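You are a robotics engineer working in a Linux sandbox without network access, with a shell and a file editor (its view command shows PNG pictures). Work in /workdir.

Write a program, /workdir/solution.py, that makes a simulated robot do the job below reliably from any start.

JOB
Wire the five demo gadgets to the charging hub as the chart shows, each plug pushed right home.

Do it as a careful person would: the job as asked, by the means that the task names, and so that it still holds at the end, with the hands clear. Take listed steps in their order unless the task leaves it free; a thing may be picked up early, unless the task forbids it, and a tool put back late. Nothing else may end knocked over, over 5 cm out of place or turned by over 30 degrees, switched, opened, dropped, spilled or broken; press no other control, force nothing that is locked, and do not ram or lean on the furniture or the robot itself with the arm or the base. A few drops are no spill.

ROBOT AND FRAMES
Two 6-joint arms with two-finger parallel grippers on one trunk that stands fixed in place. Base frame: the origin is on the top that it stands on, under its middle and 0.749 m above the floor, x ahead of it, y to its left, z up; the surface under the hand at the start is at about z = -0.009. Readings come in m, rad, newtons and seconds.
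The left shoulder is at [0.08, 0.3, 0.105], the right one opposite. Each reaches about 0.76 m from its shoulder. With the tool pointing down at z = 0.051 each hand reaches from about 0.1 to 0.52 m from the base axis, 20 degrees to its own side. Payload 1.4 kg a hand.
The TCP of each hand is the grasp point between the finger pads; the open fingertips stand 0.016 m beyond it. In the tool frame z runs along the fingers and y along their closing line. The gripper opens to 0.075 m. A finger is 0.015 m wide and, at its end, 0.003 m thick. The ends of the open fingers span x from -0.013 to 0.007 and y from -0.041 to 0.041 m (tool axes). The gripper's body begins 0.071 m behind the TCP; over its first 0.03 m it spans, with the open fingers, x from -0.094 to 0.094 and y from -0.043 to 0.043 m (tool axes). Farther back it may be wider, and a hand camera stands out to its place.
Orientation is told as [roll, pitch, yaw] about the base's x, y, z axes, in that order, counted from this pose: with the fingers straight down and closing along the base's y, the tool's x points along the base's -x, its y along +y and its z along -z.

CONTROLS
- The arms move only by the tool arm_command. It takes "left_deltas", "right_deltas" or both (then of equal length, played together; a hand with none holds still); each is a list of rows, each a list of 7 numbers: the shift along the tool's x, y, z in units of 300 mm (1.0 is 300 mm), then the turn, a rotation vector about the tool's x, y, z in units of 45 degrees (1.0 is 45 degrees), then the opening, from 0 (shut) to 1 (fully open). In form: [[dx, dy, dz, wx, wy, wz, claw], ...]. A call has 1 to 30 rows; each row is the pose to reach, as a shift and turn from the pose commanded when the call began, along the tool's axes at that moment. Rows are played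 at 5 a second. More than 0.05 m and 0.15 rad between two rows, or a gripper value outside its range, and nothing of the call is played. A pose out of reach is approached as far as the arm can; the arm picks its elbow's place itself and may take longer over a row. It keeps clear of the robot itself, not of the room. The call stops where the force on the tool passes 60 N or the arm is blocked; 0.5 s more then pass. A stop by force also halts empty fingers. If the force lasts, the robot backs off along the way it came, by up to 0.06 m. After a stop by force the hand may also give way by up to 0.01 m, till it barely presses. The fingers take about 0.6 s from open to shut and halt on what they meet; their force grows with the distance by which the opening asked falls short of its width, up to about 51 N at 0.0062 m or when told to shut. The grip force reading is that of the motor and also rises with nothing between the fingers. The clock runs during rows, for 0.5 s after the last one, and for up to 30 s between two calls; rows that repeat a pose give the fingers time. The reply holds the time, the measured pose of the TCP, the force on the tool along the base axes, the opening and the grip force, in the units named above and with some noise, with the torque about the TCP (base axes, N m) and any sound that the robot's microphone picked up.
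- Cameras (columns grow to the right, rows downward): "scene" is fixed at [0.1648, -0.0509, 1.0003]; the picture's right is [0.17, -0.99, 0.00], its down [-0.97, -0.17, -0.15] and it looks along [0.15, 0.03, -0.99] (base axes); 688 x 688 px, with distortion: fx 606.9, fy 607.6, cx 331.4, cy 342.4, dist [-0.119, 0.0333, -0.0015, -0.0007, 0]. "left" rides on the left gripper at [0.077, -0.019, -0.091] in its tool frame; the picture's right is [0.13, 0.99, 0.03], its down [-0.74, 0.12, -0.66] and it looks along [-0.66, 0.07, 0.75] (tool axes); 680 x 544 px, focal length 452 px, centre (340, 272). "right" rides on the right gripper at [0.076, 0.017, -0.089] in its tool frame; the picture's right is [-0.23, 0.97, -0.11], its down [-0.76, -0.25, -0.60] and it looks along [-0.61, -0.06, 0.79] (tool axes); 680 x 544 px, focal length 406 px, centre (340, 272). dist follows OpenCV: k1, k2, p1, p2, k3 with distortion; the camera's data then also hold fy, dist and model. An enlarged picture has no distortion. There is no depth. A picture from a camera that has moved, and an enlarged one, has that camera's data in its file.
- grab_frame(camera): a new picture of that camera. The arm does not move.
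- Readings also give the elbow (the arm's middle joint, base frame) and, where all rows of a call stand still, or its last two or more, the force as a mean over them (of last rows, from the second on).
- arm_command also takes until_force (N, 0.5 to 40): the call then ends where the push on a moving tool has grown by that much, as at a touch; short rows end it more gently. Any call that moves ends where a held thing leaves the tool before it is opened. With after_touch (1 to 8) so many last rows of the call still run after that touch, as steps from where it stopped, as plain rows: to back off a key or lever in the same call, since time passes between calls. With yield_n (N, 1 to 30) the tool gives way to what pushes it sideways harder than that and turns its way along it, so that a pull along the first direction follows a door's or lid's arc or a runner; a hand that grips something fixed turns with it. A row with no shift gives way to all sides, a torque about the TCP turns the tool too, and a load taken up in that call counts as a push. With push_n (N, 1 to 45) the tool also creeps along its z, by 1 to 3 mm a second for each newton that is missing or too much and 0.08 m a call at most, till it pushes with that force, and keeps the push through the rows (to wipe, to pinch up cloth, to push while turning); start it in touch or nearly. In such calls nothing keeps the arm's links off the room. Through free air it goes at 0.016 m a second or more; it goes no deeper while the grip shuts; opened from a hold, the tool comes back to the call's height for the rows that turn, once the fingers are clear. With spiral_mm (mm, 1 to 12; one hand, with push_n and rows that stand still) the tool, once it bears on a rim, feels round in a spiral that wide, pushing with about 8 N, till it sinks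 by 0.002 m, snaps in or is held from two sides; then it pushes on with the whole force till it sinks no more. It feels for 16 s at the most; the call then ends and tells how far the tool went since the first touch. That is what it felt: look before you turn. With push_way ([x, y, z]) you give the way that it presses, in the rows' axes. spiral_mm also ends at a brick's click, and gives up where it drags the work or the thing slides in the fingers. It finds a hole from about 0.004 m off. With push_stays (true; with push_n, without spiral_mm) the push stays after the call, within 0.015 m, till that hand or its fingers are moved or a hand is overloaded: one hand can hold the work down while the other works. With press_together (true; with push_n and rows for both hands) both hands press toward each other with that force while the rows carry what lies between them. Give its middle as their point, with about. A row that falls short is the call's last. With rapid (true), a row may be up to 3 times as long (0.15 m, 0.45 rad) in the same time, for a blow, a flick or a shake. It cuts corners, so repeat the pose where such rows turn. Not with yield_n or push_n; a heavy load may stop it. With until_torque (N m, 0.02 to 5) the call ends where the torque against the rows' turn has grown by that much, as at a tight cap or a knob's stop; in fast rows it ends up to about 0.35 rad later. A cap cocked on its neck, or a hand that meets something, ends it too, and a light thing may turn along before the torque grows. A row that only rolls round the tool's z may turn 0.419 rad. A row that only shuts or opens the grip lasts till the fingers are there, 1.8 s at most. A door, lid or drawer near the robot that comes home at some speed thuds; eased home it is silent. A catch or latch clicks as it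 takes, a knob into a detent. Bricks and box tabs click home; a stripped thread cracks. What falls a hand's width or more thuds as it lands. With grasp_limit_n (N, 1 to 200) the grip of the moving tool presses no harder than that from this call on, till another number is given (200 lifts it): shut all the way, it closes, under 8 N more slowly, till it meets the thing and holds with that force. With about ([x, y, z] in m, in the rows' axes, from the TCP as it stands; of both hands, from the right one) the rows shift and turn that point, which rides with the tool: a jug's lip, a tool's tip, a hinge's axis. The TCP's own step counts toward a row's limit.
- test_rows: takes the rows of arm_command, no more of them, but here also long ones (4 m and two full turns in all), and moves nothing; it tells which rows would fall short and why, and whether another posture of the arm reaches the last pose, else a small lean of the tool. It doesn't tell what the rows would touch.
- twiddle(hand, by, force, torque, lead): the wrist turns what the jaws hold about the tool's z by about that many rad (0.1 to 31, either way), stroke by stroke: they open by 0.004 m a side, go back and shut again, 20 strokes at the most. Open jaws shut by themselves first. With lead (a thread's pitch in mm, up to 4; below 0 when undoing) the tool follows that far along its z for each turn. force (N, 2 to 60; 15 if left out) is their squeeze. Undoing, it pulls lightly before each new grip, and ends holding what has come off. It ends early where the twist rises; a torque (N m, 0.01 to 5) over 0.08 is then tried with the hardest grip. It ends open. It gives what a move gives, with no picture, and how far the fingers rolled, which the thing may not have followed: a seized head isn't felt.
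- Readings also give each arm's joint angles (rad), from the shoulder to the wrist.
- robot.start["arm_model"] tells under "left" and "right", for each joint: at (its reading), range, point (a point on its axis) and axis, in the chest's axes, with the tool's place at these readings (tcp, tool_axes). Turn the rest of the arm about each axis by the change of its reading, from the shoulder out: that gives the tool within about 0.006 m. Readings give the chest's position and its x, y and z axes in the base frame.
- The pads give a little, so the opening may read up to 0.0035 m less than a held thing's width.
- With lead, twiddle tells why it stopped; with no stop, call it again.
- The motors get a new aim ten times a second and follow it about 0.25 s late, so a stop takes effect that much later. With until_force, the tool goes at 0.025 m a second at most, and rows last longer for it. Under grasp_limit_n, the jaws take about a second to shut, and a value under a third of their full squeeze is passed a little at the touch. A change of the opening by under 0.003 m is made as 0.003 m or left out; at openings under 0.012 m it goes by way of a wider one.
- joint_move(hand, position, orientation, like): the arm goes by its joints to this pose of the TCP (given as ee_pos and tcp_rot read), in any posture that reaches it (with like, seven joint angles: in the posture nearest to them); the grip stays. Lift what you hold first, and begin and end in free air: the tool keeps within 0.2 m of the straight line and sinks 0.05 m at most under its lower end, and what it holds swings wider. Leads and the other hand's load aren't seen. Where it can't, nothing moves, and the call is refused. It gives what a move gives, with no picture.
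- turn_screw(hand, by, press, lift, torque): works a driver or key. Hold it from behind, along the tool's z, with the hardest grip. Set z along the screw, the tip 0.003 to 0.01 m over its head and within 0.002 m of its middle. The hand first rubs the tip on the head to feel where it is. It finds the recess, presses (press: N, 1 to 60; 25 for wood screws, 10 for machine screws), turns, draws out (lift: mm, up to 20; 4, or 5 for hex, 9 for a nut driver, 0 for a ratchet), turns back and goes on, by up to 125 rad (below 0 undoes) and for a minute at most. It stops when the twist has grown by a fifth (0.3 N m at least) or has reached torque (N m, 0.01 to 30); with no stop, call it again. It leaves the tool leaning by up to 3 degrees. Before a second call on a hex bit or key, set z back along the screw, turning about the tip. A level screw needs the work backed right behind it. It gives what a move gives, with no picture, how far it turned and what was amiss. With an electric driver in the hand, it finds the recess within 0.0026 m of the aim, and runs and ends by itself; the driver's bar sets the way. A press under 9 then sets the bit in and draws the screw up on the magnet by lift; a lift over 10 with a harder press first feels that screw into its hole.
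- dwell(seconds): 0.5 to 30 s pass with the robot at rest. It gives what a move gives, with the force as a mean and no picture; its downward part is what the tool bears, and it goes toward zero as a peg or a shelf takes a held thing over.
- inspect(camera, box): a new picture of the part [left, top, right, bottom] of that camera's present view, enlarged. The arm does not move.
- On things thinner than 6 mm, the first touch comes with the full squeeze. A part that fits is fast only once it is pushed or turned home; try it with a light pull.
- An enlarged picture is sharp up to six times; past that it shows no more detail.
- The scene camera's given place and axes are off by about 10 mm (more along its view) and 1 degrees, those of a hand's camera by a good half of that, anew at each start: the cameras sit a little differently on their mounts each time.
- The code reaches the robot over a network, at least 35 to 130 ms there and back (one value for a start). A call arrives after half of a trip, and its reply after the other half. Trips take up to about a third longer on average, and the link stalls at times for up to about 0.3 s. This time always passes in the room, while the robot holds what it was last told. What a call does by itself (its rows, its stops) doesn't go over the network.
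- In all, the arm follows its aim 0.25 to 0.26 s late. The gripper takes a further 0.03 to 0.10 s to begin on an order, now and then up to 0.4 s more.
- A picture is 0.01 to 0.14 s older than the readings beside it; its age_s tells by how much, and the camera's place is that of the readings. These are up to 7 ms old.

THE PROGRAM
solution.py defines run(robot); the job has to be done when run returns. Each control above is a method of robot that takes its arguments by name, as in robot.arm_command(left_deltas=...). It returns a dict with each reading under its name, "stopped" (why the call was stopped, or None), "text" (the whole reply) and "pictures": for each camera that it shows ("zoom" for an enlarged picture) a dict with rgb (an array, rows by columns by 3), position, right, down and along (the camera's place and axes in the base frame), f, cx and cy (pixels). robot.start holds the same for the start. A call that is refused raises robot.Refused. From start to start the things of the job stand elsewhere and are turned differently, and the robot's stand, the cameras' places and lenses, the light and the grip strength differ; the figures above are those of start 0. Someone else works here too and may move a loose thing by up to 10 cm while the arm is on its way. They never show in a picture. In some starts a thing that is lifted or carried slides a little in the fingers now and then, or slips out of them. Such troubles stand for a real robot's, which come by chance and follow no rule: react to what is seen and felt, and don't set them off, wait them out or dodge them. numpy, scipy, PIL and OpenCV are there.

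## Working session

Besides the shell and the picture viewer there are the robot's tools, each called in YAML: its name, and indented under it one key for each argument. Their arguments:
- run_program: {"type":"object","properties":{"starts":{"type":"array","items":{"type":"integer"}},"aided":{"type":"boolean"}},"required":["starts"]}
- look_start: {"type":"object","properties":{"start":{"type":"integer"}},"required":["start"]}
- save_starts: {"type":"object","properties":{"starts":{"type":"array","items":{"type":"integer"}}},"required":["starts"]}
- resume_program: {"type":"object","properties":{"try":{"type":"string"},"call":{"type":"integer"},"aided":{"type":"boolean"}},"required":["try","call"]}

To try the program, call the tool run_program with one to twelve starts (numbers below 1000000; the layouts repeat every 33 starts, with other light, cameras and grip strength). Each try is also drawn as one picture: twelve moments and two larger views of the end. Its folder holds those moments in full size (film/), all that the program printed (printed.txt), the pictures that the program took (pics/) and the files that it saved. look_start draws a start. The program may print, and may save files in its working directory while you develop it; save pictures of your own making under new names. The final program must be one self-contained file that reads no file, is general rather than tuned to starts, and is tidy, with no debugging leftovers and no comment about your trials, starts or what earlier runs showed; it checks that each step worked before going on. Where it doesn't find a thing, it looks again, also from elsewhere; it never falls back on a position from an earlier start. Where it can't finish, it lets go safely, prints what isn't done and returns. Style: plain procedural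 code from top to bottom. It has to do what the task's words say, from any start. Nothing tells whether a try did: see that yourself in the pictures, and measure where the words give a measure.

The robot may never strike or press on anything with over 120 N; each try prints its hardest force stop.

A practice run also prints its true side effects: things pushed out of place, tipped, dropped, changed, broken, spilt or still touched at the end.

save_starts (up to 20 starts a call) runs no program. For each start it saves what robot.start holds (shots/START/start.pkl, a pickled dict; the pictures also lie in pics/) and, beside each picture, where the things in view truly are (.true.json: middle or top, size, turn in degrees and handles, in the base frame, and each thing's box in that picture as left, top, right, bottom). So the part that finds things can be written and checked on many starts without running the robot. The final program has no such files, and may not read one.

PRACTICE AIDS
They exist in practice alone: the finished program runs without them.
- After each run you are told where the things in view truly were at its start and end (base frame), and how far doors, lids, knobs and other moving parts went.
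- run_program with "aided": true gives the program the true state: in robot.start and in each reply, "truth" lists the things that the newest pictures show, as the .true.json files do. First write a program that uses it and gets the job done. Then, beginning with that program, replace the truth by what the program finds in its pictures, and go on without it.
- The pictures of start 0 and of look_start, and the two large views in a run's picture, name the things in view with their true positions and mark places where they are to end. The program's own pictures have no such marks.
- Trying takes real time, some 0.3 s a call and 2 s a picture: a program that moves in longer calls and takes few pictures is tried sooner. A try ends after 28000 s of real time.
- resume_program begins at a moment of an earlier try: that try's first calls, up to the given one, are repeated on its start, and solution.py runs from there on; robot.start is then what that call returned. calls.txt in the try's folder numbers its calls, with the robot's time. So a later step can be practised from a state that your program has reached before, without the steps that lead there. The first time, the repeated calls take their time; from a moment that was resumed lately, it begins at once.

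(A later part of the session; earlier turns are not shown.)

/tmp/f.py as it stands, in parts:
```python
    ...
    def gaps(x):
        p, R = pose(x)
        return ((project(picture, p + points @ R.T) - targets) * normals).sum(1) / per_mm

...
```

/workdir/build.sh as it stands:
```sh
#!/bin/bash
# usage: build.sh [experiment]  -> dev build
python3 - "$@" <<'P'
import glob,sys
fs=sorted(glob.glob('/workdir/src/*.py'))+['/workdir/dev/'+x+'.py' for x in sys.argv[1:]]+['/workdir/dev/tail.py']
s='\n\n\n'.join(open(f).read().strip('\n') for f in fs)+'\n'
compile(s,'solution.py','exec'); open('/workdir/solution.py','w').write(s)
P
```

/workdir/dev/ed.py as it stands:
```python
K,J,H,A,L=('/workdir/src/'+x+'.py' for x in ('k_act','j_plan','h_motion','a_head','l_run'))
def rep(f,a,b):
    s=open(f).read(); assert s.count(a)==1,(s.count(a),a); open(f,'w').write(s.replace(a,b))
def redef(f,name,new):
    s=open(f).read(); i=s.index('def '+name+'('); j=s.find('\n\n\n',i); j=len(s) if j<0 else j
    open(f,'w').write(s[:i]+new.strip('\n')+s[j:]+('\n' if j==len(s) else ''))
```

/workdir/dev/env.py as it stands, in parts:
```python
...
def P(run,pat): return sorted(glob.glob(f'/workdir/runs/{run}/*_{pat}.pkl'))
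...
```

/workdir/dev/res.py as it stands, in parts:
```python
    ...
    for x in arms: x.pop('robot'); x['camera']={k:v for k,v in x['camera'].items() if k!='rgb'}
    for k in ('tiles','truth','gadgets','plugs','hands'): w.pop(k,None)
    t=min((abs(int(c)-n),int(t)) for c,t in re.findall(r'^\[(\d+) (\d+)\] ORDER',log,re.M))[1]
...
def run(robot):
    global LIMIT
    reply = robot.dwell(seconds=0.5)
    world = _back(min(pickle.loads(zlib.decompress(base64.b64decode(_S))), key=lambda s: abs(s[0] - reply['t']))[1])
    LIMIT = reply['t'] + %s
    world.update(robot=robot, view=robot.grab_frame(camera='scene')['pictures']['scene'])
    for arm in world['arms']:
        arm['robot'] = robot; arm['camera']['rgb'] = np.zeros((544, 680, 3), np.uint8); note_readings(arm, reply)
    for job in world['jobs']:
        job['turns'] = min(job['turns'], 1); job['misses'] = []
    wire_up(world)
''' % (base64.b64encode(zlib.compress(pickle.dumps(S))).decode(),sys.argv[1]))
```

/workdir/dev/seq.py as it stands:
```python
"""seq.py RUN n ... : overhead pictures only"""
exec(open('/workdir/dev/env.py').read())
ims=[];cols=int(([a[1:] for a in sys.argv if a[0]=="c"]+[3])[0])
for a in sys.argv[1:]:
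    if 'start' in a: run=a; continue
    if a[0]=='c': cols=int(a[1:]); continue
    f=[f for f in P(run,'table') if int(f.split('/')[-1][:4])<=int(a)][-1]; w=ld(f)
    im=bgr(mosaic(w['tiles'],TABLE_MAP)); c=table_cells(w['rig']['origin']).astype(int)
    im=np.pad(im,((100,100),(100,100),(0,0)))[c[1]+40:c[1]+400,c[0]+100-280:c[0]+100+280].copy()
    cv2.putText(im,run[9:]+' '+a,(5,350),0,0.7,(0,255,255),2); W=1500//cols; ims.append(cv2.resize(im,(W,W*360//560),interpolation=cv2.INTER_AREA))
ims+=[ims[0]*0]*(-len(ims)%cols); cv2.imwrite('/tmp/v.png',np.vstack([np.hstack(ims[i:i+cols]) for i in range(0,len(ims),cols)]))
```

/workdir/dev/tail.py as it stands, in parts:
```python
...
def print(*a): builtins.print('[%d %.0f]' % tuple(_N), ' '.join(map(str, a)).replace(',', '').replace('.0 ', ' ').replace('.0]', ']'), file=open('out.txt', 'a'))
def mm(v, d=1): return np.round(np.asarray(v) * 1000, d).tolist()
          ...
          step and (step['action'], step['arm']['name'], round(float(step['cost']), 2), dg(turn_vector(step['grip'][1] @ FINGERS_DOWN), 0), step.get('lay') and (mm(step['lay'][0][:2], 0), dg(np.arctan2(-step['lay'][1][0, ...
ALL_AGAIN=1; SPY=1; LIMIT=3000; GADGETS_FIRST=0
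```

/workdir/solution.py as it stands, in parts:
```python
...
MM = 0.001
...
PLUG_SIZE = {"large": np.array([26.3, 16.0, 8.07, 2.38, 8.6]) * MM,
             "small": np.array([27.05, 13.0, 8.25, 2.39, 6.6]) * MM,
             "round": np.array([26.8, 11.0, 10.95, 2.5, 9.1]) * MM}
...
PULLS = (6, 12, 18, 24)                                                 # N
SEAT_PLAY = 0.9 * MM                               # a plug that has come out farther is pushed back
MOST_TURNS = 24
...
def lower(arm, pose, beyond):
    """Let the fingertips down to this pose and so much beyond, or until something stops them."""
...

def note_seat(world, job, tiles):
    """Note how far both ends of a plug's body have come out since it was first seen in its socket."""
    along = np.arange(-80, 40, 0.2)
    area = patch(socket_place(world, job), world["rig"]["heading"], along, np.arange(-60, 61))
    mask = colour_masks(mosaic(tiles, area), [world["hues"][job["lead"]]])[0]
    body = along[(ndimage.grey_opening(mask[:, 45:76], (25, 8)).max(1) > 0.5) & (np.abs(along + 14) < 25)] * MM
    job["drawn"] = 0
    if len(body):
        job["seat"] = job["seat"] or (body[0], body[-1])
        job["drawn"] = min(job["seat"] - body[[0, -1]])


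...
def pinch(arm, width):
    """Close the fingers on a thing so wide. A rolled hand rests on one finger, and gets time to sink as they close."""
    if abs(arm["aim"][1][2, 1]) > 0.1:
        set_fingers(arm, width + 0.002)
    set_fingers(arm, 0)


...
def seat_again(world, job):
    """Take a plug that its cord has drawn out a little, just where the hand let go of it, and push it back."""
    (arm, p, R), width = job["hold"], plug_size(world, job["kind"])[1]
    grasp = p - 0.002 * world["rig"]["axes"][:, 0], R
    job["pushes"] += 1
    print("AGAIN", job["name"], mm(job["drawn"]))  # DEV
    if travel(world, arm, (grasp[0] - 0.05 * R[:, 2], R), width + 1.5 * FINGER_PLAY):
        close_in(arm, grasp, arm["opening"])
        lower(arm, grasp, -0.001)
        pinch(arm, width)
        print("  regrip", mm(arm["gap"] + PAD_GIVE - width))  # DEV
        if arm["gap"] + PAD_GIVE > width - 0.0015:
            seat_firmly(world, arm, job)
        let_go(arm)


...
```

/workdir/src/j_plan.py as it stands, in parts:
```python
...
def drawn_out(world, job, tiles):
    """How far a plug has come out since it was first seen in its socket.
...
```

```bash
cd /workdir && python3 - <<'E'
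exec(open('dev/ed.py').read())
rep(J,'''            note_seat(world, job, tiles)
''','''            job["drawn"] = drawn_out(world, job, tiles)
            if job["drawn"] > SEAT_PLAY: print("OUT", job["name"], mm(job["drawn"]))  # DEV
            job["done"] = bool(job["drawn"] < PLUG_SIZE[job["kind"]][4] / 2)
''')
rep(A,'SEAT_PLAY = 0.9 * MM ','SEAT_PLAY = 1.1 * MM ')
rep(K,'''    grasp = p - 0.002 * world["rig"]["axes"][:, 0], R
''','''    grasp = p - max(job["drawn"], 0.002) * world["rig"]["axes"][:, 0], R
''')
rep(K,'''        lower(arm, grasp, -0.001)
        pinch(arm, width)''','''        lower(arm, grasp, -0.0025)
        pinch(arm, width)''')
rep('dev/tail.py','ALL_AGAIN=1','ALL_AGAIN=0')
rep('dev/res.py',"    for k in ('tiles','truth'","""    for i,j in enumerate(w['jobs']):
        if 'hold' in j: j['hold']=(int(j['hold'][0]['name']=='right'),*j['hold'][1:])
        if isinstance(j.get('seat'),tuple):
            j['seat']=None; drawn_out(w,j,next(x for x in map(ld,P(run,'table')) if x['jobs'][i]['done'])['tiles'])
    for k in ('tiles','truth'""")
rep('dev/res.py',"job['misses'] = []\n","""job['misses'] = []; job['pushes'] = 0
        if 'hold' in job: job['hold'] = (world['arms'][job['hold'][0]], *job['hold'][1:])
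        if job.get('seat') is not None: job['seat'] = job['seat'].astype(np.float32)
""")
E
python3 dev/res.py 900 065_start88 821 065_start92 756 065_start89 761 && ./build.sh xres && ls -la solution.py
```

```text
065_start88 call 821 t 823
065_start92 call 756 t 782
065_start89 call 761 t 779
-rw-r--r-- 1 agent agent 218573 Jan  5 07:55 solution.py
```

```bash
cd /workdir && sed -i "s/\\\\\] ORDER'/\\\\] (?:ORDER|DRAWN)'/" dev/res.py && python3 dev/res.py 900 065_start88 821 065_start92 756 065_start89 761 && ./build.sh xres
```

```text
065_start88 call 821 t 1053
065_start92 call 756 t 962
065_start89 call 761 t 1014
```

resume_program:
  try: "065_start92"
  call: 756

```text
start 92: the program ran to its end; ended at 1252 s after 263 calls; force stops 0; side effects: none; picture: runs/066_start92/film.png
truly, at the start (base frame, m): yellow lead middle [0.312, 0.093, 0.002]; yellow large plug middle [0.326, 0.256, 0.004], turned 24.0 degrees; yellow round plug middle [0.29, -0.074, 0.005], turned -176.0 degrees; red lead middle [0.167, -0.017, 0.002]; red large plug middle [0.187, 0.143, 0.004], turned -23.0 degrees; red small plug middle [0.151, -0.185, 0.004], turned 170.0 degrees; green lead middle [0.36, -0.082, 0.002]; green large plug middle [0.326, 0.074, 0.004], turned 49.0 degrees; green round plug middle [0.321, -0.231, 0.005], turned 147.0 degrees; blue lead middle [0.225, -0.097, 0.002]; blue large plug middle [0.247, 0.072, 0.004], turned -6.0 degrees; blue small plug middle [0.207, -0.266, 0.004], turned 172.0 degrees; purple lead middle [0.216, 0.078, 0.002]; purple large plug middle [0.207, 0.245, 0.004], turned 17.0 degrees; purple small plug middle [0.206, -0.092, 0.004], turned 178.0 degrees; camera module middle [0.366, -0.422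, 0.014], turned -92.0 degrees
truly, at the end (base frame, m): yellow lead middle [0.331, 0.057, 0.028]; yellow large plug middle [0.358, 0.087, 0.018], turned -92.0 degrees; yellow round plug middle [0.419, 0.105, 0.065], turned 18.0 degrees; red lead middle [0.318, 0.12, 0.054]; red large plug middle [0.356, 0.046, 0.019], turned -93.0 degrees; red small plug middle [0.422, 0.209, 0.066], turned -92.0 degrees; green lead middle [0.344, -0.034, 0.03]; green large plug middle [0.354, 0.004, 0.018], turned -93.0 degrees; green round plug middle [0.41, -0.102, 0.066], turned -94.0 degrees; blue lead middle [0.315, -0.023, 0.068]; blue large plug middle [0.352, -0.037, 0.018], turned -93.0 degrees; blue small plug middle [0.414, 0.002, 0.066], turned -93.0 degrees; purple lead middle [0.295, -0.158, 0.025]; purple large plug middle [0.35, -0.08, 0.018], turned -90.0 degrees; purple small plug middle [0.405, -0.206, 0.065], turned -92.0 degrees; chassis middle [0.24, -0.547, 0.01], turned -81.0 degrees
```

```bash
cd /workdir && grep -E "JOB|OUT|AGAIN|heard|STOP|DRAWN|cord|lugged|NO PLAN" runs/066_start92/out.txt | cut -c1-150
```

```text
[5 964] OUT the gadget end of lead 4 5.8
[9 964] NO PLAN the gadget end of lead 4 5.140497590713624
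[9 964] JOB blue small turn 1 ([404 6] 0 14.8 1.46) truth None ('tug' 'right' 5.14 [0 -20 0] ([199 -128] 32.0))
[12 971]   cord at -3.5 0.92
[21 981]   cord gap 0.3
[23 983] heard: pop
[30 990] STOPPED ["(row 1: the arm would meet the robot's body; short by 0.003 m and 0 "] [199 -127 14]
[77 1049] JOB blue small turn 2 ([382 -391] 95 12 1.32) truth None ('shift' 'right' 2.33 [0 0 180] ([231 -48] 144.0))
[87 1062] OUT the hub end of lead 5 1.4
[102 1062] NO PLAN the gadget end of lead 4 4.0898687099446756
[102 1062] JOB blue small turn 3 ([312 -41] 22 0 0.0) truth None ('tug' 'right' 4.09 [0 -20 0] ([234 -74] 22.0))
[105 1072]   cord at -2 0.8
[114 1081]   cord gap 1.6
[117 1085] heard: pop
[132 1099] JOB blue large turn 1 ([293 -57] 15 16.3 1.48) truth None ('plug in' 'right' 0.47 [0 -36 0] None)
[159 1136] heard: snap
[175 1149] JOB blue small turn 4 ([311 -69] -20 13.6 1.59) truth None ('tug' 'right' 2.56 [0 -20 0] ([231 -42] -13.0))
[178 1157]   cord at -1.5 0.75
[187 1166]   cord gap 1.3
[202 1180] JOB blue small turn 5 ([300 -63] -40 12.9 1.59) truth None ('plug in' 'left' 1.05 [0 -43 0] None)
[253 1239] heard: snap
[263 1252] DRAWN [0.2 0.2 0 0 0.4 0.2 0 0 0.8 0]
```

resume_program:
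  try: "065_start88"
  call: 821

```text
start 88: the program ran to its end; ended at 1537 s after 388 calls; force stops 0; side effects: none; picture: runs/067_start88/film.png
truly, at the start (base frame, m): yellow lead middle [0.303, 0.138, -0.006]; yellow large plug middle [0.355, 0.301, -0.004], turned -18.0 degrees; yellow round plug middle [0.25, -0.027, -0.002], turned 162.0 degrees; red lead middle [0.103, 0.025, -0.006]; red large plug middle [0.165, 0.166, -0.004], turned -43.0 degrees; red small plug middle [0.118, -0.131, -0.004], turned 177.0 degrees; green lead middle [0.304, 0.082, -0.005]; green large plug middle [0.285, 0.25, -0.004], turned 5.0 degrees; green round plug middle [0.329, -0.084, -0.002], turned 177.0 degrees; blue lead middle [0.211, -0.09, -0.006]; blue large plug middle [0.24, 0.079, -0.004], turned -10.0 degrees; blue small plug middle [0.182, -0.258, -0.004], turned 170.0 degrees; purple lead middle [0.191, 0.028, -0.006]; purple large plug middle [0.237, 0.191, -0.004], turned -21.0 degrees; purple small plug middle [0.186, -0.139, -0.004], turned -173.0 degrees; camera module middle [0.31, -0.428, 0.006], turned -98.0 degrees
truly, at the end (base frame, m): yellow lead middle [0.306, 0.062, 0.011]; yellow large plug middle [0.349, 0.081, 0.01], turned -98.0 degrees; yellow round plug middle [0.41, 0.092, 0.058], turned -98.0 degrees; red lead middle [0.314, 0.114, 0.053]; red large plug middle [0.343, 0.039, 0.011], turned -98.0 degrees; red small plug middle [0.425, 0.195, 0.058], turned -96.0 degrees; green lead middle [0.287, -0.065, 0.023]; green large plug middle [0.338, -0.003, 0.011], turned -97.0 degrees; green round plug middle [0.381, -0.115, 0.059], turned 67.0 degrees; blue lead middle [0.294, -0.045, 0.046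]; blue large plug middle [0.331, -0.045, 0.01], turned -97.0 degrees; blue small plug middle [0.397, -0.011, 0.058], turned -98.0 degrees; purple lead middle [0.267, -0.172, 0.023]; purple large plug middle [0.326, -0.087, 0.011], turned -98.0 degrees; purple small plug middle [0.369, -0.218, 0.057], turned -96.0 degrees; chassis middle [0.178, -0.536, 0.002], turned -98.0 degrees
```

```bash
cd /workdir && grep -E "JOB|OUT|AGAIN|heard|STOP|DRAWN|lugged" runs/067_start88/out.txt | sed 's/ truth None//' | cut -c1-120; python3 dev/seq.py c4 066_start92 9 45 102 132 067_start88 9 $(grep JOB runs/067_start88/out.txt | sed -n '2,4p' | cut -d' ' -f1 | tr -d '[')
```

```text
[5 1054] OUT the gadget end of lead 4 5.0
[9 1054] JOB blue small turn 1 ([387 -5] 5 15.2 1.52) ('tug' 'right' 18.84 [0 -20 0] ([172 -52] 40.0))
[20 1071] STOPPED ['(right hand): the held thing left the tool; the commanded pose is now '] [268 -88 8]
[23 1074] heard: pop pop
[27 1085] heard: pop
[28 1086] heard: pop
[30 1091] heard: pop
[37 1091] JOB blue small turn 2 ([339 -16] -11 14.8 1.7) ('tug' 'right' 3 [0 -20 0] ([135 -77] 48.0))
[55 1120] JOB green round turn 1 ([298 -126] -67 12.4 1.67) ('shift' 'left' 1.53 [0 -38 0] ([170 -151] -86.0))
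[88 1159] JOB blue small turn 3 ([344 -5] 7 14.9 1.64) ('tug' 'left' 3.58 [0 -20 0] ([190 -20] 5.0))
[116 1189] JOB green large turn 1 ([250 -115] -45 9.7 1.49) ('shift' 'right' 1.36 [0 0 180] ([190 -215] 134.0))
[149 1229] JOB green large turn 2 ([198 -219] -50 8.2 1.44) ('hand over' 'right' 0.21 [0 0 0] None)
[195 1289] heard: snap
[206 1302] JOB green round turn 2 ([153 -14] -94 11.9 1.62) ('plug in' 'left' 0 [0 -40 0] None)
[232 1340] heard: snap
[244 1354] JOB purple small turn 1 ([314 -305] -67 12.6 1.66) ('shift' 'right' 2.57 [0 0 0] ([249 -124] 74.0))
[277 1393] JOB purple small turn 2 ([258 -123] 62 12.7 1.67) ('plug in' 'right' 0.14 [0 -43 0] None)
[301 1429] heard: snap
[312 1443] JOB purple large turn 1 ([149 -52] 36 15.9 1.68) ('plug in' 'right' 0 [0 -36 0] None)
[342 1480] heard: snap
[354 1493] JOB blue small turn 4 ([231 16] 20 13.1 1.61) ('plug in' 'right' 1.25 [0 -43 0] None)
[378 1524] heard: snap
[388 1537] DRAWN [0 0.4 0 0 0.2 0.2 0.4 0 0 0.2]
```

View /tmp/v.png

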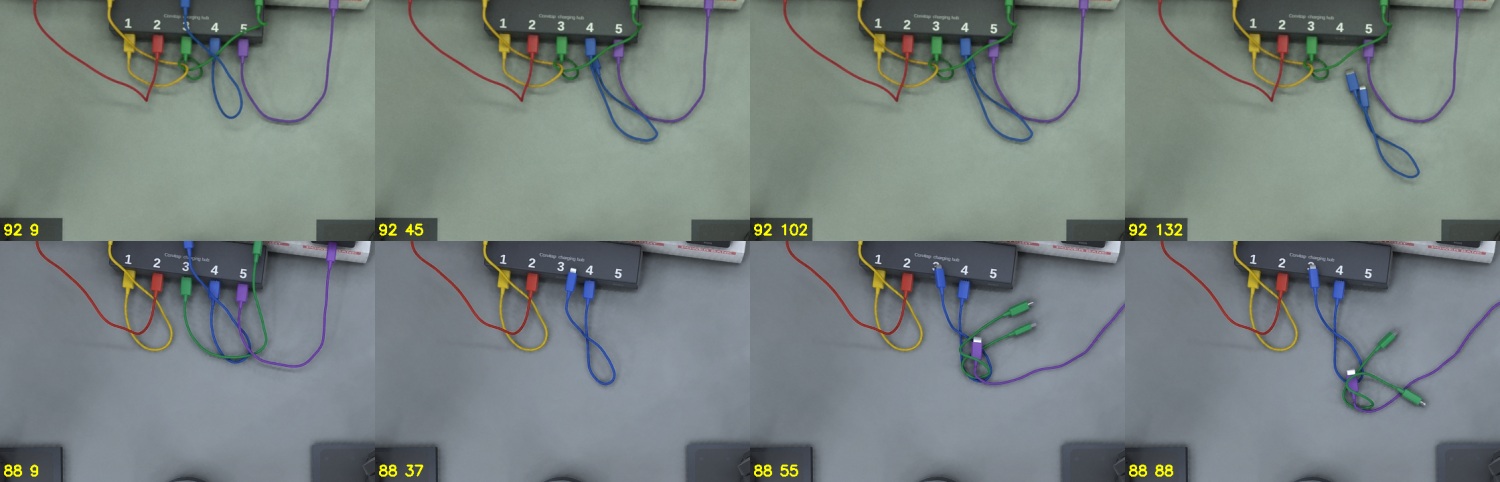

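```bash
cd /workdir; python3 - <<'E'
import glob,re,collections
import numpy as np
C=collections.Counter(); gaps=[]
for f in sorted(glob.glob('runs/0[346]*_*/out.txt')):
    for blk in open(f).read().split(' JOB ')[1:]:
        m=re.search(r"\('([a-z ]+)' '",blk.split('\n')[0]); blk=blk.split('DRAWN')[0]
        if not m: continue
        C[m[1],'n']+=1
        g=re.search(r'cord gap ([-\d.]+)',blk)
        if g: gaps.append(float(g[1]))
        a,_,b=blk.partition('RESULT')
        if 'pop' in a: C[m[1],'pop during']+=1
        if 'pop' in b or 'blocked' in b: C[m[1],'after']+=1; print(f[5:-8],re.search(r'\[(\d+) \d+\]',blk[blk.index('\n'):])[1],m[1],g and g[1],end='; ')
print(); print(sorted(C.items())); print(np.histogram(gaps,[-1,.5,1,1.5,2,2.5,3,4,5,20]))
E
```

```text
049_start71 997 shift None; 067_start88 12 tug 2.4; 
[(('drag', 'n'), 40), (('hand over', 'n'), 22), (('plug in', 'n'), 981), (('plug in', 'pop during'), 10), (('shift', 'after'), 1), (('shift', 'n'), 560), (('shift', 'pop during'), 1), (('tug', 'after'), 1), (('tug', 'n'), 229), (('tug', 'pop during'), 5)]
(array([57, 21, 56, 45, 21,  6,  6, 11,  2]), array([-1. ,  0.5,  1. ,  1.5,  2. ,  2.5,  3. ,  4. ,  5. , 20. ]))
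```

```bash
cd /workdir && cat final.sh && wc -l src/*.py && grep -n "def pair_doubt" -A45 src/j_plan.py && grep -n "def doubt" -A45 src/j_plan.py
```

```text
#!/bin/bash
# final build: src without the DEV lines
python3 - "$@" <<'P'
import glob,sys
s='\n\n\n'.join(open(f).read().strip('\n') for f in sorted(glob.glob('/workdir/src/*.py')))+'\n'
s=''.join(l for l in s.splitlines(True) if not l.rstrip().endswith('# DEV'))
compile(s,'solution.py','exec'); open(sys.argv[1] if sys.argv[1:] else '/workdir/solution.py','w').write(s)
P
   107 src/a_head.py
   145 src/b_arm.py
    95 src/c_cam.py
   181 src/d_scene.py
   142 src/e_rig.py
   131 src/f_hand.py
    65 src/g_chart.py
   150 src/h_motion.py
    70 src/h_true.py
   164 src/i_survey.py
   429 src/j_plan.py
   470 src/k_act.py
    77 src/l_run.py
  2226 total
54:def pair_doubt(world, ends, pair):
55-    """The doubt of a lead's two plugs, less for each whose cord is seen to run to the other."""
56-    joined = sum(np.linalg.norm(a["cord"][-1] - b["centre"]) < 0.02 for a, b in (pair, pair[::-1]) if a and b)
57-    return doubt(world, ends[0], pair[0]) + doubt(world, ends[1], pair[1]) - 0.4 * joined
58-
59-
60-def note_plugs(world, layers, eye):
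61-    """Add the plugs in these table maps to those seen of each lead, and give each job its own."""
62-    for lead, (plugs, own) in enumerate(zip(world["plugs"], layers)):
63-        others, known = np.clip(layers.sum(0) - own, 0, 1), [plug for plug in plugs if plug["score"] > 1.4]
64-        plugs += [new for new in find_plugs(own, others, eye)[:4]
65-                  if all(np.linalg.norm(new["centre"] - plug["centre"]) > 0.08 for plug in known)]
66-        ends = [job for job in world["jobs"] if job["lead"] == lead]
67-        pairs = [(a, b) for a in plugs + [None] for b in plugs + [None]
68-                 if not a or not b or np.linalg.norm(a["centre"] - b["centre"]) > 0.025]
69-        pair = min(pairs, key=lambda pair: pair_doubt(world, ends, pair))
70-        if not any(pair):
71-            cord = longest_cord(world["layers"][lead], world["layers"].sum(0) - world["layers"][lead])
72-            if len(cord) > 20:
73-                pairs = itertools.permutations((hidden_plug(cord), None))
74-                pair = min(pairs, key=lambda pair: pair_doubt(world, ends, pair))
75-        for job, plug, other in zip(ends, pair, pair[::-1]):
76-            job["plug"] = hidden_plug(other["cord"][::-1]) if not plug and other and len(other["cord"]) > 15 else plug
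77-
78-
79-def seated_share(world, job, tiles):
80-    """How much of a plug's body shows, from above, at the job's socket."""
81-    area = patch(socket_place(world, job), world["rig"]["heading"], np.arange(-80, 41), np.arange(-60, 61))
82-    mask = colour_masks(mosaic(tiles, area), [world["hues"][job["lead"]]])[0]
83-    return cv2.blur(mask, (8, 22))[60:74, 52:69].max()
84-
85-
86-def drawn_out(world, job, tiles):
87-    """How far a plug has come out since it was first seen in its socket.
88-
89-    At the hub a cord may cover one end of its body, so there a shift has to match both ends better.
90-    """
91-    area = patch(socket_place(world, job), world["rig"]["heading"], np.arange(-80, 40, 0.2), np.arange(-60, 61))
92-    mask = colour_masks(mosaic(tiles, area), [world["hues"][job["lead"]]], 0.23)[0].round()
93-    if job["seat"] is None:
94-        job["seat"] = mask[220:450, 48:73]
95-    shifts = np.arange(50, -1, -1)
96-    misfit = cv2.matchTemplate(mask[170:450, 44:77], job["seat"], cv2.TM_SQDIFF).min(1)
97-    return shifts[np.argmin(misfit + (6 if job["kind"] == "large" else 0.2) * shifts)] * 0.2 * MM
98-
99-
42:def doubt(world, job, plug):
43-    """How ill this plug, or None for a hidden one, suits the job."""
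44-    if plug is None:
45-        return 2.6
46-    if job["done"]:
47-        return np.linalg.norm((plug["centre"] - socket_place(world, job))[:2]) / 0.012 - 1
48-    misfit = abs(plug["width"] - plug_size(world, job["kind"])[1]) / 0.005
49-    strayed = np.linalg.norm(plug["centre"] - job["plug"]["centre"]) / 0.15 if job["plug"] else 0
50-    misfit = min(misfit, 0.7) * np.interp(plug["score"], [1.35, 1.6], [0.2, 1])
51-    return misfit + min(strayed, 0.25) + 2.5 * (1.75 - plug["score"]) + 0.9 * failures(job, plug["centre"], "not there")
52-
53-
54-def pair_doubt(world, ends, pair):
55-    """The doubt of a lead's two plugs, less for each whose cord is seen to run to the other."""
56-    joined = sum(np.linalg.norm(a["cord"][-1] - b["centre"]) < 0.02 for a, b in (pair, pair[::-1]) if a and b)
57-    return doubt(world, ends[0], pair[0]) + doubt(world, ends[1], pair[1]) - 0.4 * joined
58-
59-
60-def note_plugs(world, layers, eye):
61-    """Add the plugs in these table maps to those seen of each lead, and give each job its own."""
62-    for lead, (plugs, own) in enumerate(zip(world["plugs"], layers)):
63-        others, known = np.clip(layers.sum(0) - own, 0, 1), [plug for plug in plugs if plug["score"] > 1.4]
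64-        plugs += [new for new in find_plugs(own, others, eye)[:4]
65-                  if all(np.linalg.norm(new["centre"] - plug["centre"]) > 0.08 for plug in known)]
66-        ends = [job for job in world["jobs"] if job["lead"] == lead]
67-        pairs = [(a, b) for a in plugs + [None] for b in plugs + [None]
68-                 if not a or not b or np.linalg.norm(a["centre"] - b["centre"]) > 0.025]
69-        pair = min(pairs, key=lambda pair: pair_doubt(world, ends, pair))
70-        if not any(pair):
71-            cord = longest_cord(world["layers"][lead], world["layers"].sum(0) - world["layers"][lead])
72-            if len(cord) > 20:
73-                pairs = itertools.permutations((hidden_plug(cord), None))
74-                pair = min(pairs, key=lambda pair: pair_doubt(world, ends, pair))
75-        for job, plug, other in zip(ends, pair, pair[::-1]):
76-            job["plug"] = hidden_plug(other["cord"][::-1]) if not plug and other and len(other["cord"]) > 15 else plug
77-
78-
79-def seated_share(world, job, tiles):
80-    """How much of a plug's body shows, from above, at the job's socket."""
81-    area = patch(socket_place(world, job), world["rig"]["heading"], np.arange(-80, 41), np.arange(-60, 61))
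82-    mask = colour_masks(mosaic(tiles, area), [world["hues"][job["lead"]]])[0]
83-    return cv2.blur(mask, (8, 22))[60:74, 52:69].max()
84-
85-
86-def drawn_out(world, job, tiles):
87-    """How far a plug has come out since it was first seen in its socket.
```

```bash
cd /workdir && cat /tmp/e63.py | head -60; ls; ls dev/snap
```

```text
import numpy as np
D={69:([322,109,13,318,65,13,314,22,13,310,-22,13,306,-66,13],[387,119,59,395,223,60,368,-88,59,376,16,59,356,-191,59]),
70:([388,76,13,380,37,13,372,-3,14,364,-43,13,357,-83,14],[449,87,62,470,189,61,409,-117,62,430,-15,61,389,-219,61]),
72:([386,88,15,378,47,15,371,6,14,364,-35,15,356,-75,15],[450,97,61,466,200,62,413,-107,61,429,-4,62,392,-209,61]),
74:([348,81,11,358,41,11,368,0,11,378,-40,11,388,-81,12],[404,116,57,376,216,58,454,-86,57,425,14,58,475,-188,57]),
75:([373,150,17,369,108,18,364,66,18,359,23,18,354,-20,18],[439,161,64,447,265,64,416,-45,64,424,58,64,402,-148,65]),
76:([378,100,15,384,60,15,390,19,15,397,-20,15,403,-61,15],[436,132,61,416,234,62,468,-73,61,448,29,62,481,-177,62]),
78:([340,119,17,345,76,17,350,34,16,354,-8,16,359,-50,17],[401,144,63,387,247,63,424,-63,63,410,40,63,432,-166,63]),
79:([356,117,17,366,77,17,376,37,17,386,-3,17,396,-44,18],[407,151,65,384,253,64,457,-51,65,434,51,64,483,-151,64]),
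81:([401,28,16,395,-13,15,388,-56,15,379,-98,16,373,-141,16],[465,35,61,482,138,62,431,-169,61,447,-67,63,412,-271,62]),
82:([376,58,11,381,17,11,386,-23,11,391,-64,11,396,-105,10],[433,87,58,418,190,58,459,-119,58,444,-17,58,471,-222,58]),
85:([377,122,10,369,80,11,362,37,10,354,-5,10,347,-48,10],[441,128,57,457,231,58,405,-76,56,422,26,56,385,-179,56]),
86:([336,93,12,338,50,12,340,9,12,343,-34,12,345,-76,13],[396,115,59,389,219,60,405,-93,59,400,11,59,411,-197,59])}
np.set_printoptions(precision=1,suppress=True,linewidth=200)
for s,(h,g) in D.items():
    h=np.reshape(h,(5,3)).astype(float); g=np.reshape(g,(5,3)).astype(float)
    v=(h[0]-h[4]+0.5*(h[1]-h[3]))[:2]; v/=np.hypot(*v); u=np.array([v[1],-v[0]]); hd=h[:,:2]@u-np.median(h[:,:2]@u)
    v=(g[1]-g[4])[:2]; v/=np.hypot(*v); u=np.array([v[1],-v[0]]); o=np.median(h[:,:2]@u); c=np.mean(h[:,:2]@v)
    print(s,'hub depth',hd,'v',(h[:,:2]@v-c).round(),'| gadget depth',g[:,:2]@u-o,'v',(g[:,:2]@v-c).round())
build.sh
dev
final.sh
lg.sh
pics
runs
shots
solution.py
src
start0
tmp
v.sh
046
049
050
063
```

```bash
cd /workdir && ./final.sh && python3 dev/lint.py solution.py; wc -l solution.py; cat src/a_head.py; cat src/l_run.py
```

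```text
2175 solution.py
"""Wire the demo gadgets to the charging hub as the chart shows."""
import itertools

import cv2
import numpy as np
from scipy import ndimage, optimize
from scipy.spatial import KDTree
from scipy.spatial.transform import Rotation

MM = 0.001
DEG = np.pi / 180
UP = np.array([0.0, 0.0, 1.0])
FINGERS_DOWN = np.diag([-1.0, 1.0, -1.0])
FULL_OPENING = 0.075
FINGER_HEEL = np.array([6.0, 0.0, 16.0]) * MM      # the fingertips' corner on the camera's side (tool axes)
FINGERTIP = np.array([2.5, 0.0, 13.6]) * MM        # where their outline ends in that camera's view
FINGERTIP_THICKNESS = 2.5 * MM
JOINT_STIFFNESS = np.array([80.0, 80.0, 80.0, 80.0, 10.0, 10.0, 10.0])     # N m / rad
JOINT_SPREAD = np.array([1.2, 1.5, 0.0, 1.5, 2.5, 2.0, 2.5]) * DEG         # how far off their readings may be
CALIBRATION_SPREAD = np.r_[JOINT_SPREAD, JOINT_SPREAD, 0.005, DEG, 0.015, 0.015, 0.02]     # arms, table, camera above
USUAL_LAG = np.array([3.0, 0.0, 2.5]) * MM         # of a hand that moves ahead

# Usual proportions of the plugs and their sockets; the scale of each kind is measured in the grip.
# A plug's sizes: its body's length, width, height and edge radius, and the length of its metal.
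PLUG_SIZE = {"large": np.array([26.3, 16.0, 8.07, 2.38, 8.6]) * MM,
             "small": np.array([27.05, 13.0, 8.25, 2.39, 6.6]) * MM,
             "round": np.array([26.8, 11.0, 10.95, 2.5, 9.1]) * MM}
SOCKET_SIZE = {"large": np.array([13.0, 5.6]) * MM, "small": np.array([9.5, 3.7]) * MM,
               "round": np.array([6.7, 6.7]) * MM}
PORT_PITCH = 0.043
PORT_HEIGHT = 0.019
HUB_HEIGHT = 0.036
GADGET_SOCKET = np.array([0.066, 0.105, 0.065])    # behind the hub's face, from one to the next, over the table
FAR_ASIDE = 3.5 * PORT_PITCH
LABEL = np.array([-0.008, 0.0, -0.022])            # a gadget's label, from its socket
CHART = np.array([0.2, 0.0, 0.21])                 # where to look for the chart, from the hub
TABLE_MAP = np.moveaxis(np.mgrid[560:20:-1, 480:-480:-1, 2:3][..., 0], 0, -1) * MM
VIEWPOINTS = ((0.2, -0.1, -70, 15), (0.18, 0.0, 40, 3), (0.16, 0.12, 0, 5), (0.18, 0.14, -82, 5),
              (0.23, 0.32, -50, 5))                # of the left hand: x, y, heading and tilt in degrees
CARRY_HEIGHT = 0.095
MEETING_HEIGHT = 0.13
HEEL_BEHIND = {"large": 5.5 * MM, "small": 10 * MM, "round": 7 * MM}       # the middle of a plug's body
PLUGGING_TILTS = {"large": (36, 29, 42), "small": (43,), "round": (40,)}   # degrees, the best first
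TILT_AT_TALL_GADGET = np.array([10, 32]) * MM, np.array([50, 40]) * DEG    # by the heel's distance from its face
FIT_REACHES = (5, 4, 3, 2, 1.2, 0.7, 0.5)                                  # mm, round by round
HALF_ROLLED = np.array([35, 53]) * DEG             # between these, a plug can be taken as flat or as on edge
FINGER_PLAY = 0.008
PAD_GIVE = 0.001
SCALE_SPREAD = {"large": 0.03, "small": 0.005, "round": 0.05}
LEAD_LENGTH = 0.335                                # from plug to plug
CORD_REACH = 0.225
CORD_ROUND_CORNER = 0.33                           # its length, were its bend drawn out to a sharp corner
TRIAL_HEIGHTS = ((0,), (0, 0.9, -0.9), (0, 1.7, -1.7))     # mm over the socket as seen, after each sighting
SWAYS = (0.5, 1, 0.3, -0.5, -1, -0.3, 1, 2, 0.6, -1, -2, -0.6, 0)      # N
PUSHES = (19, 24, 29, 35)                                               # N
FIRM_PUSH = (25, 25, 25, 6, 2, 0)                                       # N
PULLS = (6, 12, 18, 24)                                                 # N
SEAT_PLAY = 1.1 * MM                               # a plug that has come out farther is pushed back
MOST_TURNS = 24

# The hand as balls (tool x, y, z and radius), and what it has to keep out of as boxes (lowest and highest corner).
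FINGER_BALLS = np.array([[5, 1.5, 15, 2], [-6, 1.5, 15, 2], [3, 3, 2, 3], [-18, 3, 2, 3], [2, 4, -10, 4],
                         [-28, 4, -10, 4], [0, 6, -24, 7], [-40, 6, -24, 7], [-3, 9, -38, 9], [-53, 9, -38, 9],
                         [-6, 13, -58, 13], [-80, 13, -58, 13]]) * MM
HAND_BALLS = np.array([[x, y, -88, 18] for x in (-78, -44, -10) for y in (-28, 28)]
                      + [[30, 0, -100, 18], [60, 0, -105, 18], [-44, 0, -120, 40]]) * MM
STAND_BOXES = [([-0.02, -0.02, -1], [0.02, 0.02, 1]), ([-0.045, -0.045, -1], [0.05, 0.045, 0.04]),    # camera pole
               ([-1, 0.19, -1], [0.105, 0.41, 0.02]), ([-1, 0.25, -1], [0.13, 0.35, 0.15]),           # own base
               ([-1, -0.41, -1], [0.105, -0.19, 0.02]), ([-1, -1, -1], [0.11, -0.22, 0.45])]          # other arm
RIG_BOXES = [([0.058, -0.27, -1], [1, 0.27, 0.05]), ([0.064, -0.25, -1], [1, 0.25, 0.19]),             # riser, gadgets
             ([0.16, -0.36, -1], [1, 0.36, 1])]                                                        # chart


# ---------------------------------------------------------------- geometry

def turn(vector):
    return Rotation.from_rotvec(vector).as_matrix()


def turn_vector(matrix):
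    return Rotation.from_matrix(matrix).as_rotvec()


def wrap(angle):
    return (angle + np.pi) % (2 * np.pi) - np.pi


def unit(vector):
    return vector / np.linalg.norm(vector, axis=-1, keepdims=True)


def heading_of(way):
    return np.arctan2(way[1], way[0])


def attitude(heading, tilt):
    """Tool axes with the fingers closing level and leaning ahead along the heading."""
    return turn(UP * heading) @ turn([0.0, -tilt, 0.0]) @ FINGERS_DOWN


def chain(first, second):
    """Product of two poses, each a place and a rotation."""
    return first[0] + first[1] @ second[0], first[1] @ second[1]


def inverse(pose):
    return -pose[1].T @ pose[0], pose[1].T
# ---------------------------------------------------------------- the job

def empty_hands(world):
    """Leave whatever the hands hold on the table in front of the hub."""
    for arm in sorted(world["arms"], key=lambda arm: -arm["opening"]):
        if arm["opening"] == 0 and other_arm(world, arm)["opening"] == 0:
            let_go(arm)
        elif arm["opening"] == 0:
            back_off(world, arm)
            lay_down(world, arm, (np.r_[arm["p"][:2], world["table"] + 0.016], arm["aim"][1]), 0.035)
        park(world, arm)


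def choose_step(world, pending):
    """The least awkward job whose plug isn't very hard to get at, and its step; that is None if no job has one."""
    ranked = sorted(((awkwardness(world, job), job) for job in pending), key=lambda choice: choice[0])
    best = np.inf, ranked[-1][1], None
    for cost, job in ranked:
        if cost >= best[0]:
            break
        if not job["plug"] or (not job["plug"]["score"] and job["turns"] % 3 == 2):
            print("LOOK WITH HANDS")  # DEV
            look_with_hands(world)
        step = job["plug"] and plan_step(world, job)
        if step:
            best = min(best, (cost + 2 * max(step["cost"] - 4, 0), job, step), key=lambda choice: choice[0])
        if not step or step["cost"] > 4: print("NO PLAN", job["name"], step and step["cost"])  # DEV
    return best[1:]


def wire_up(world):
    """Plug in one plug after another, looking at the table anew before each step."""
    while True:
        look_from_above(world)
        pending = [job for job in world["jobs"] if not job["done"] and job["turns"] < MOST_TURNS
                   and (its_turn(world, job) or hemmed_in(world, job))]
        loose = [job for job in world["jobs"] if job["done"] and job["drawn"] > SEAT_PLAY and job["pushes"] < 2]
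        if not pending: print("DRAWN", mm([j["drawn"] for j in world["jobs"]])); loose = loose or [j for j in world["jobs"] if j["done"] and j["pushes"] < ALL_AGAIN]  # DEV
        if loose and not pending:
            seat_again(world, loose[0])
            continue
        if not pending:
            return
        job, step = choose_step(world, pending)
        report(world, job, step, pending)  # DEV
        job["turns"] += 1 if step else 3
        try:
            if step:
                carry_out(world, job, step)
        except (world["robot"].Refused, ValueError, cv2.error) as trouble:
            print(f"Broke off a step for {job['name']}: {trouble}")
            print(traceback.format_exc())  # DEV
            empty_hands(world)
        print("RESULT", job["name"], job["done"])  # DEV


def run(robot):
    world = {"robot": robot, "arms": [make_arm(robot, name) for name in ("left", "right")],
             "view": robot.start["pictures"]["scene"], "view's error": (np.zeros(3), np.eye(3)), "table": 0.0,
             "scale": dict.fromkeys(PLUG_SIZE, 1.0), "gadgets": {}, "jobs": [],
             "scale weight": {kind: spread ** -2 for kind, spread in SCALE_SPREAD.items()}}
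    try:
        missing = take_stock(world)
        if missing:
            print(f"Nothing is wired: could not find {missing}.")
        else:
            wire_up(world)
        for arm in world["arms"]:
            park(world, arm)
    except (robot.Refused, ValueError, cv2.error) as trouble:
        print(f"Gave up the wiring: {trouble}")
        print(traceback.format_exc())  # DEV
    for job in world["jobs"]:
        if not job["done"]:
            print(f"Not plugged in: {job['name']}.")
        elif job["drawn"] > SEAT_PLAY:
            print(f"Plugged in, but not right home: {job['name']}.")
```

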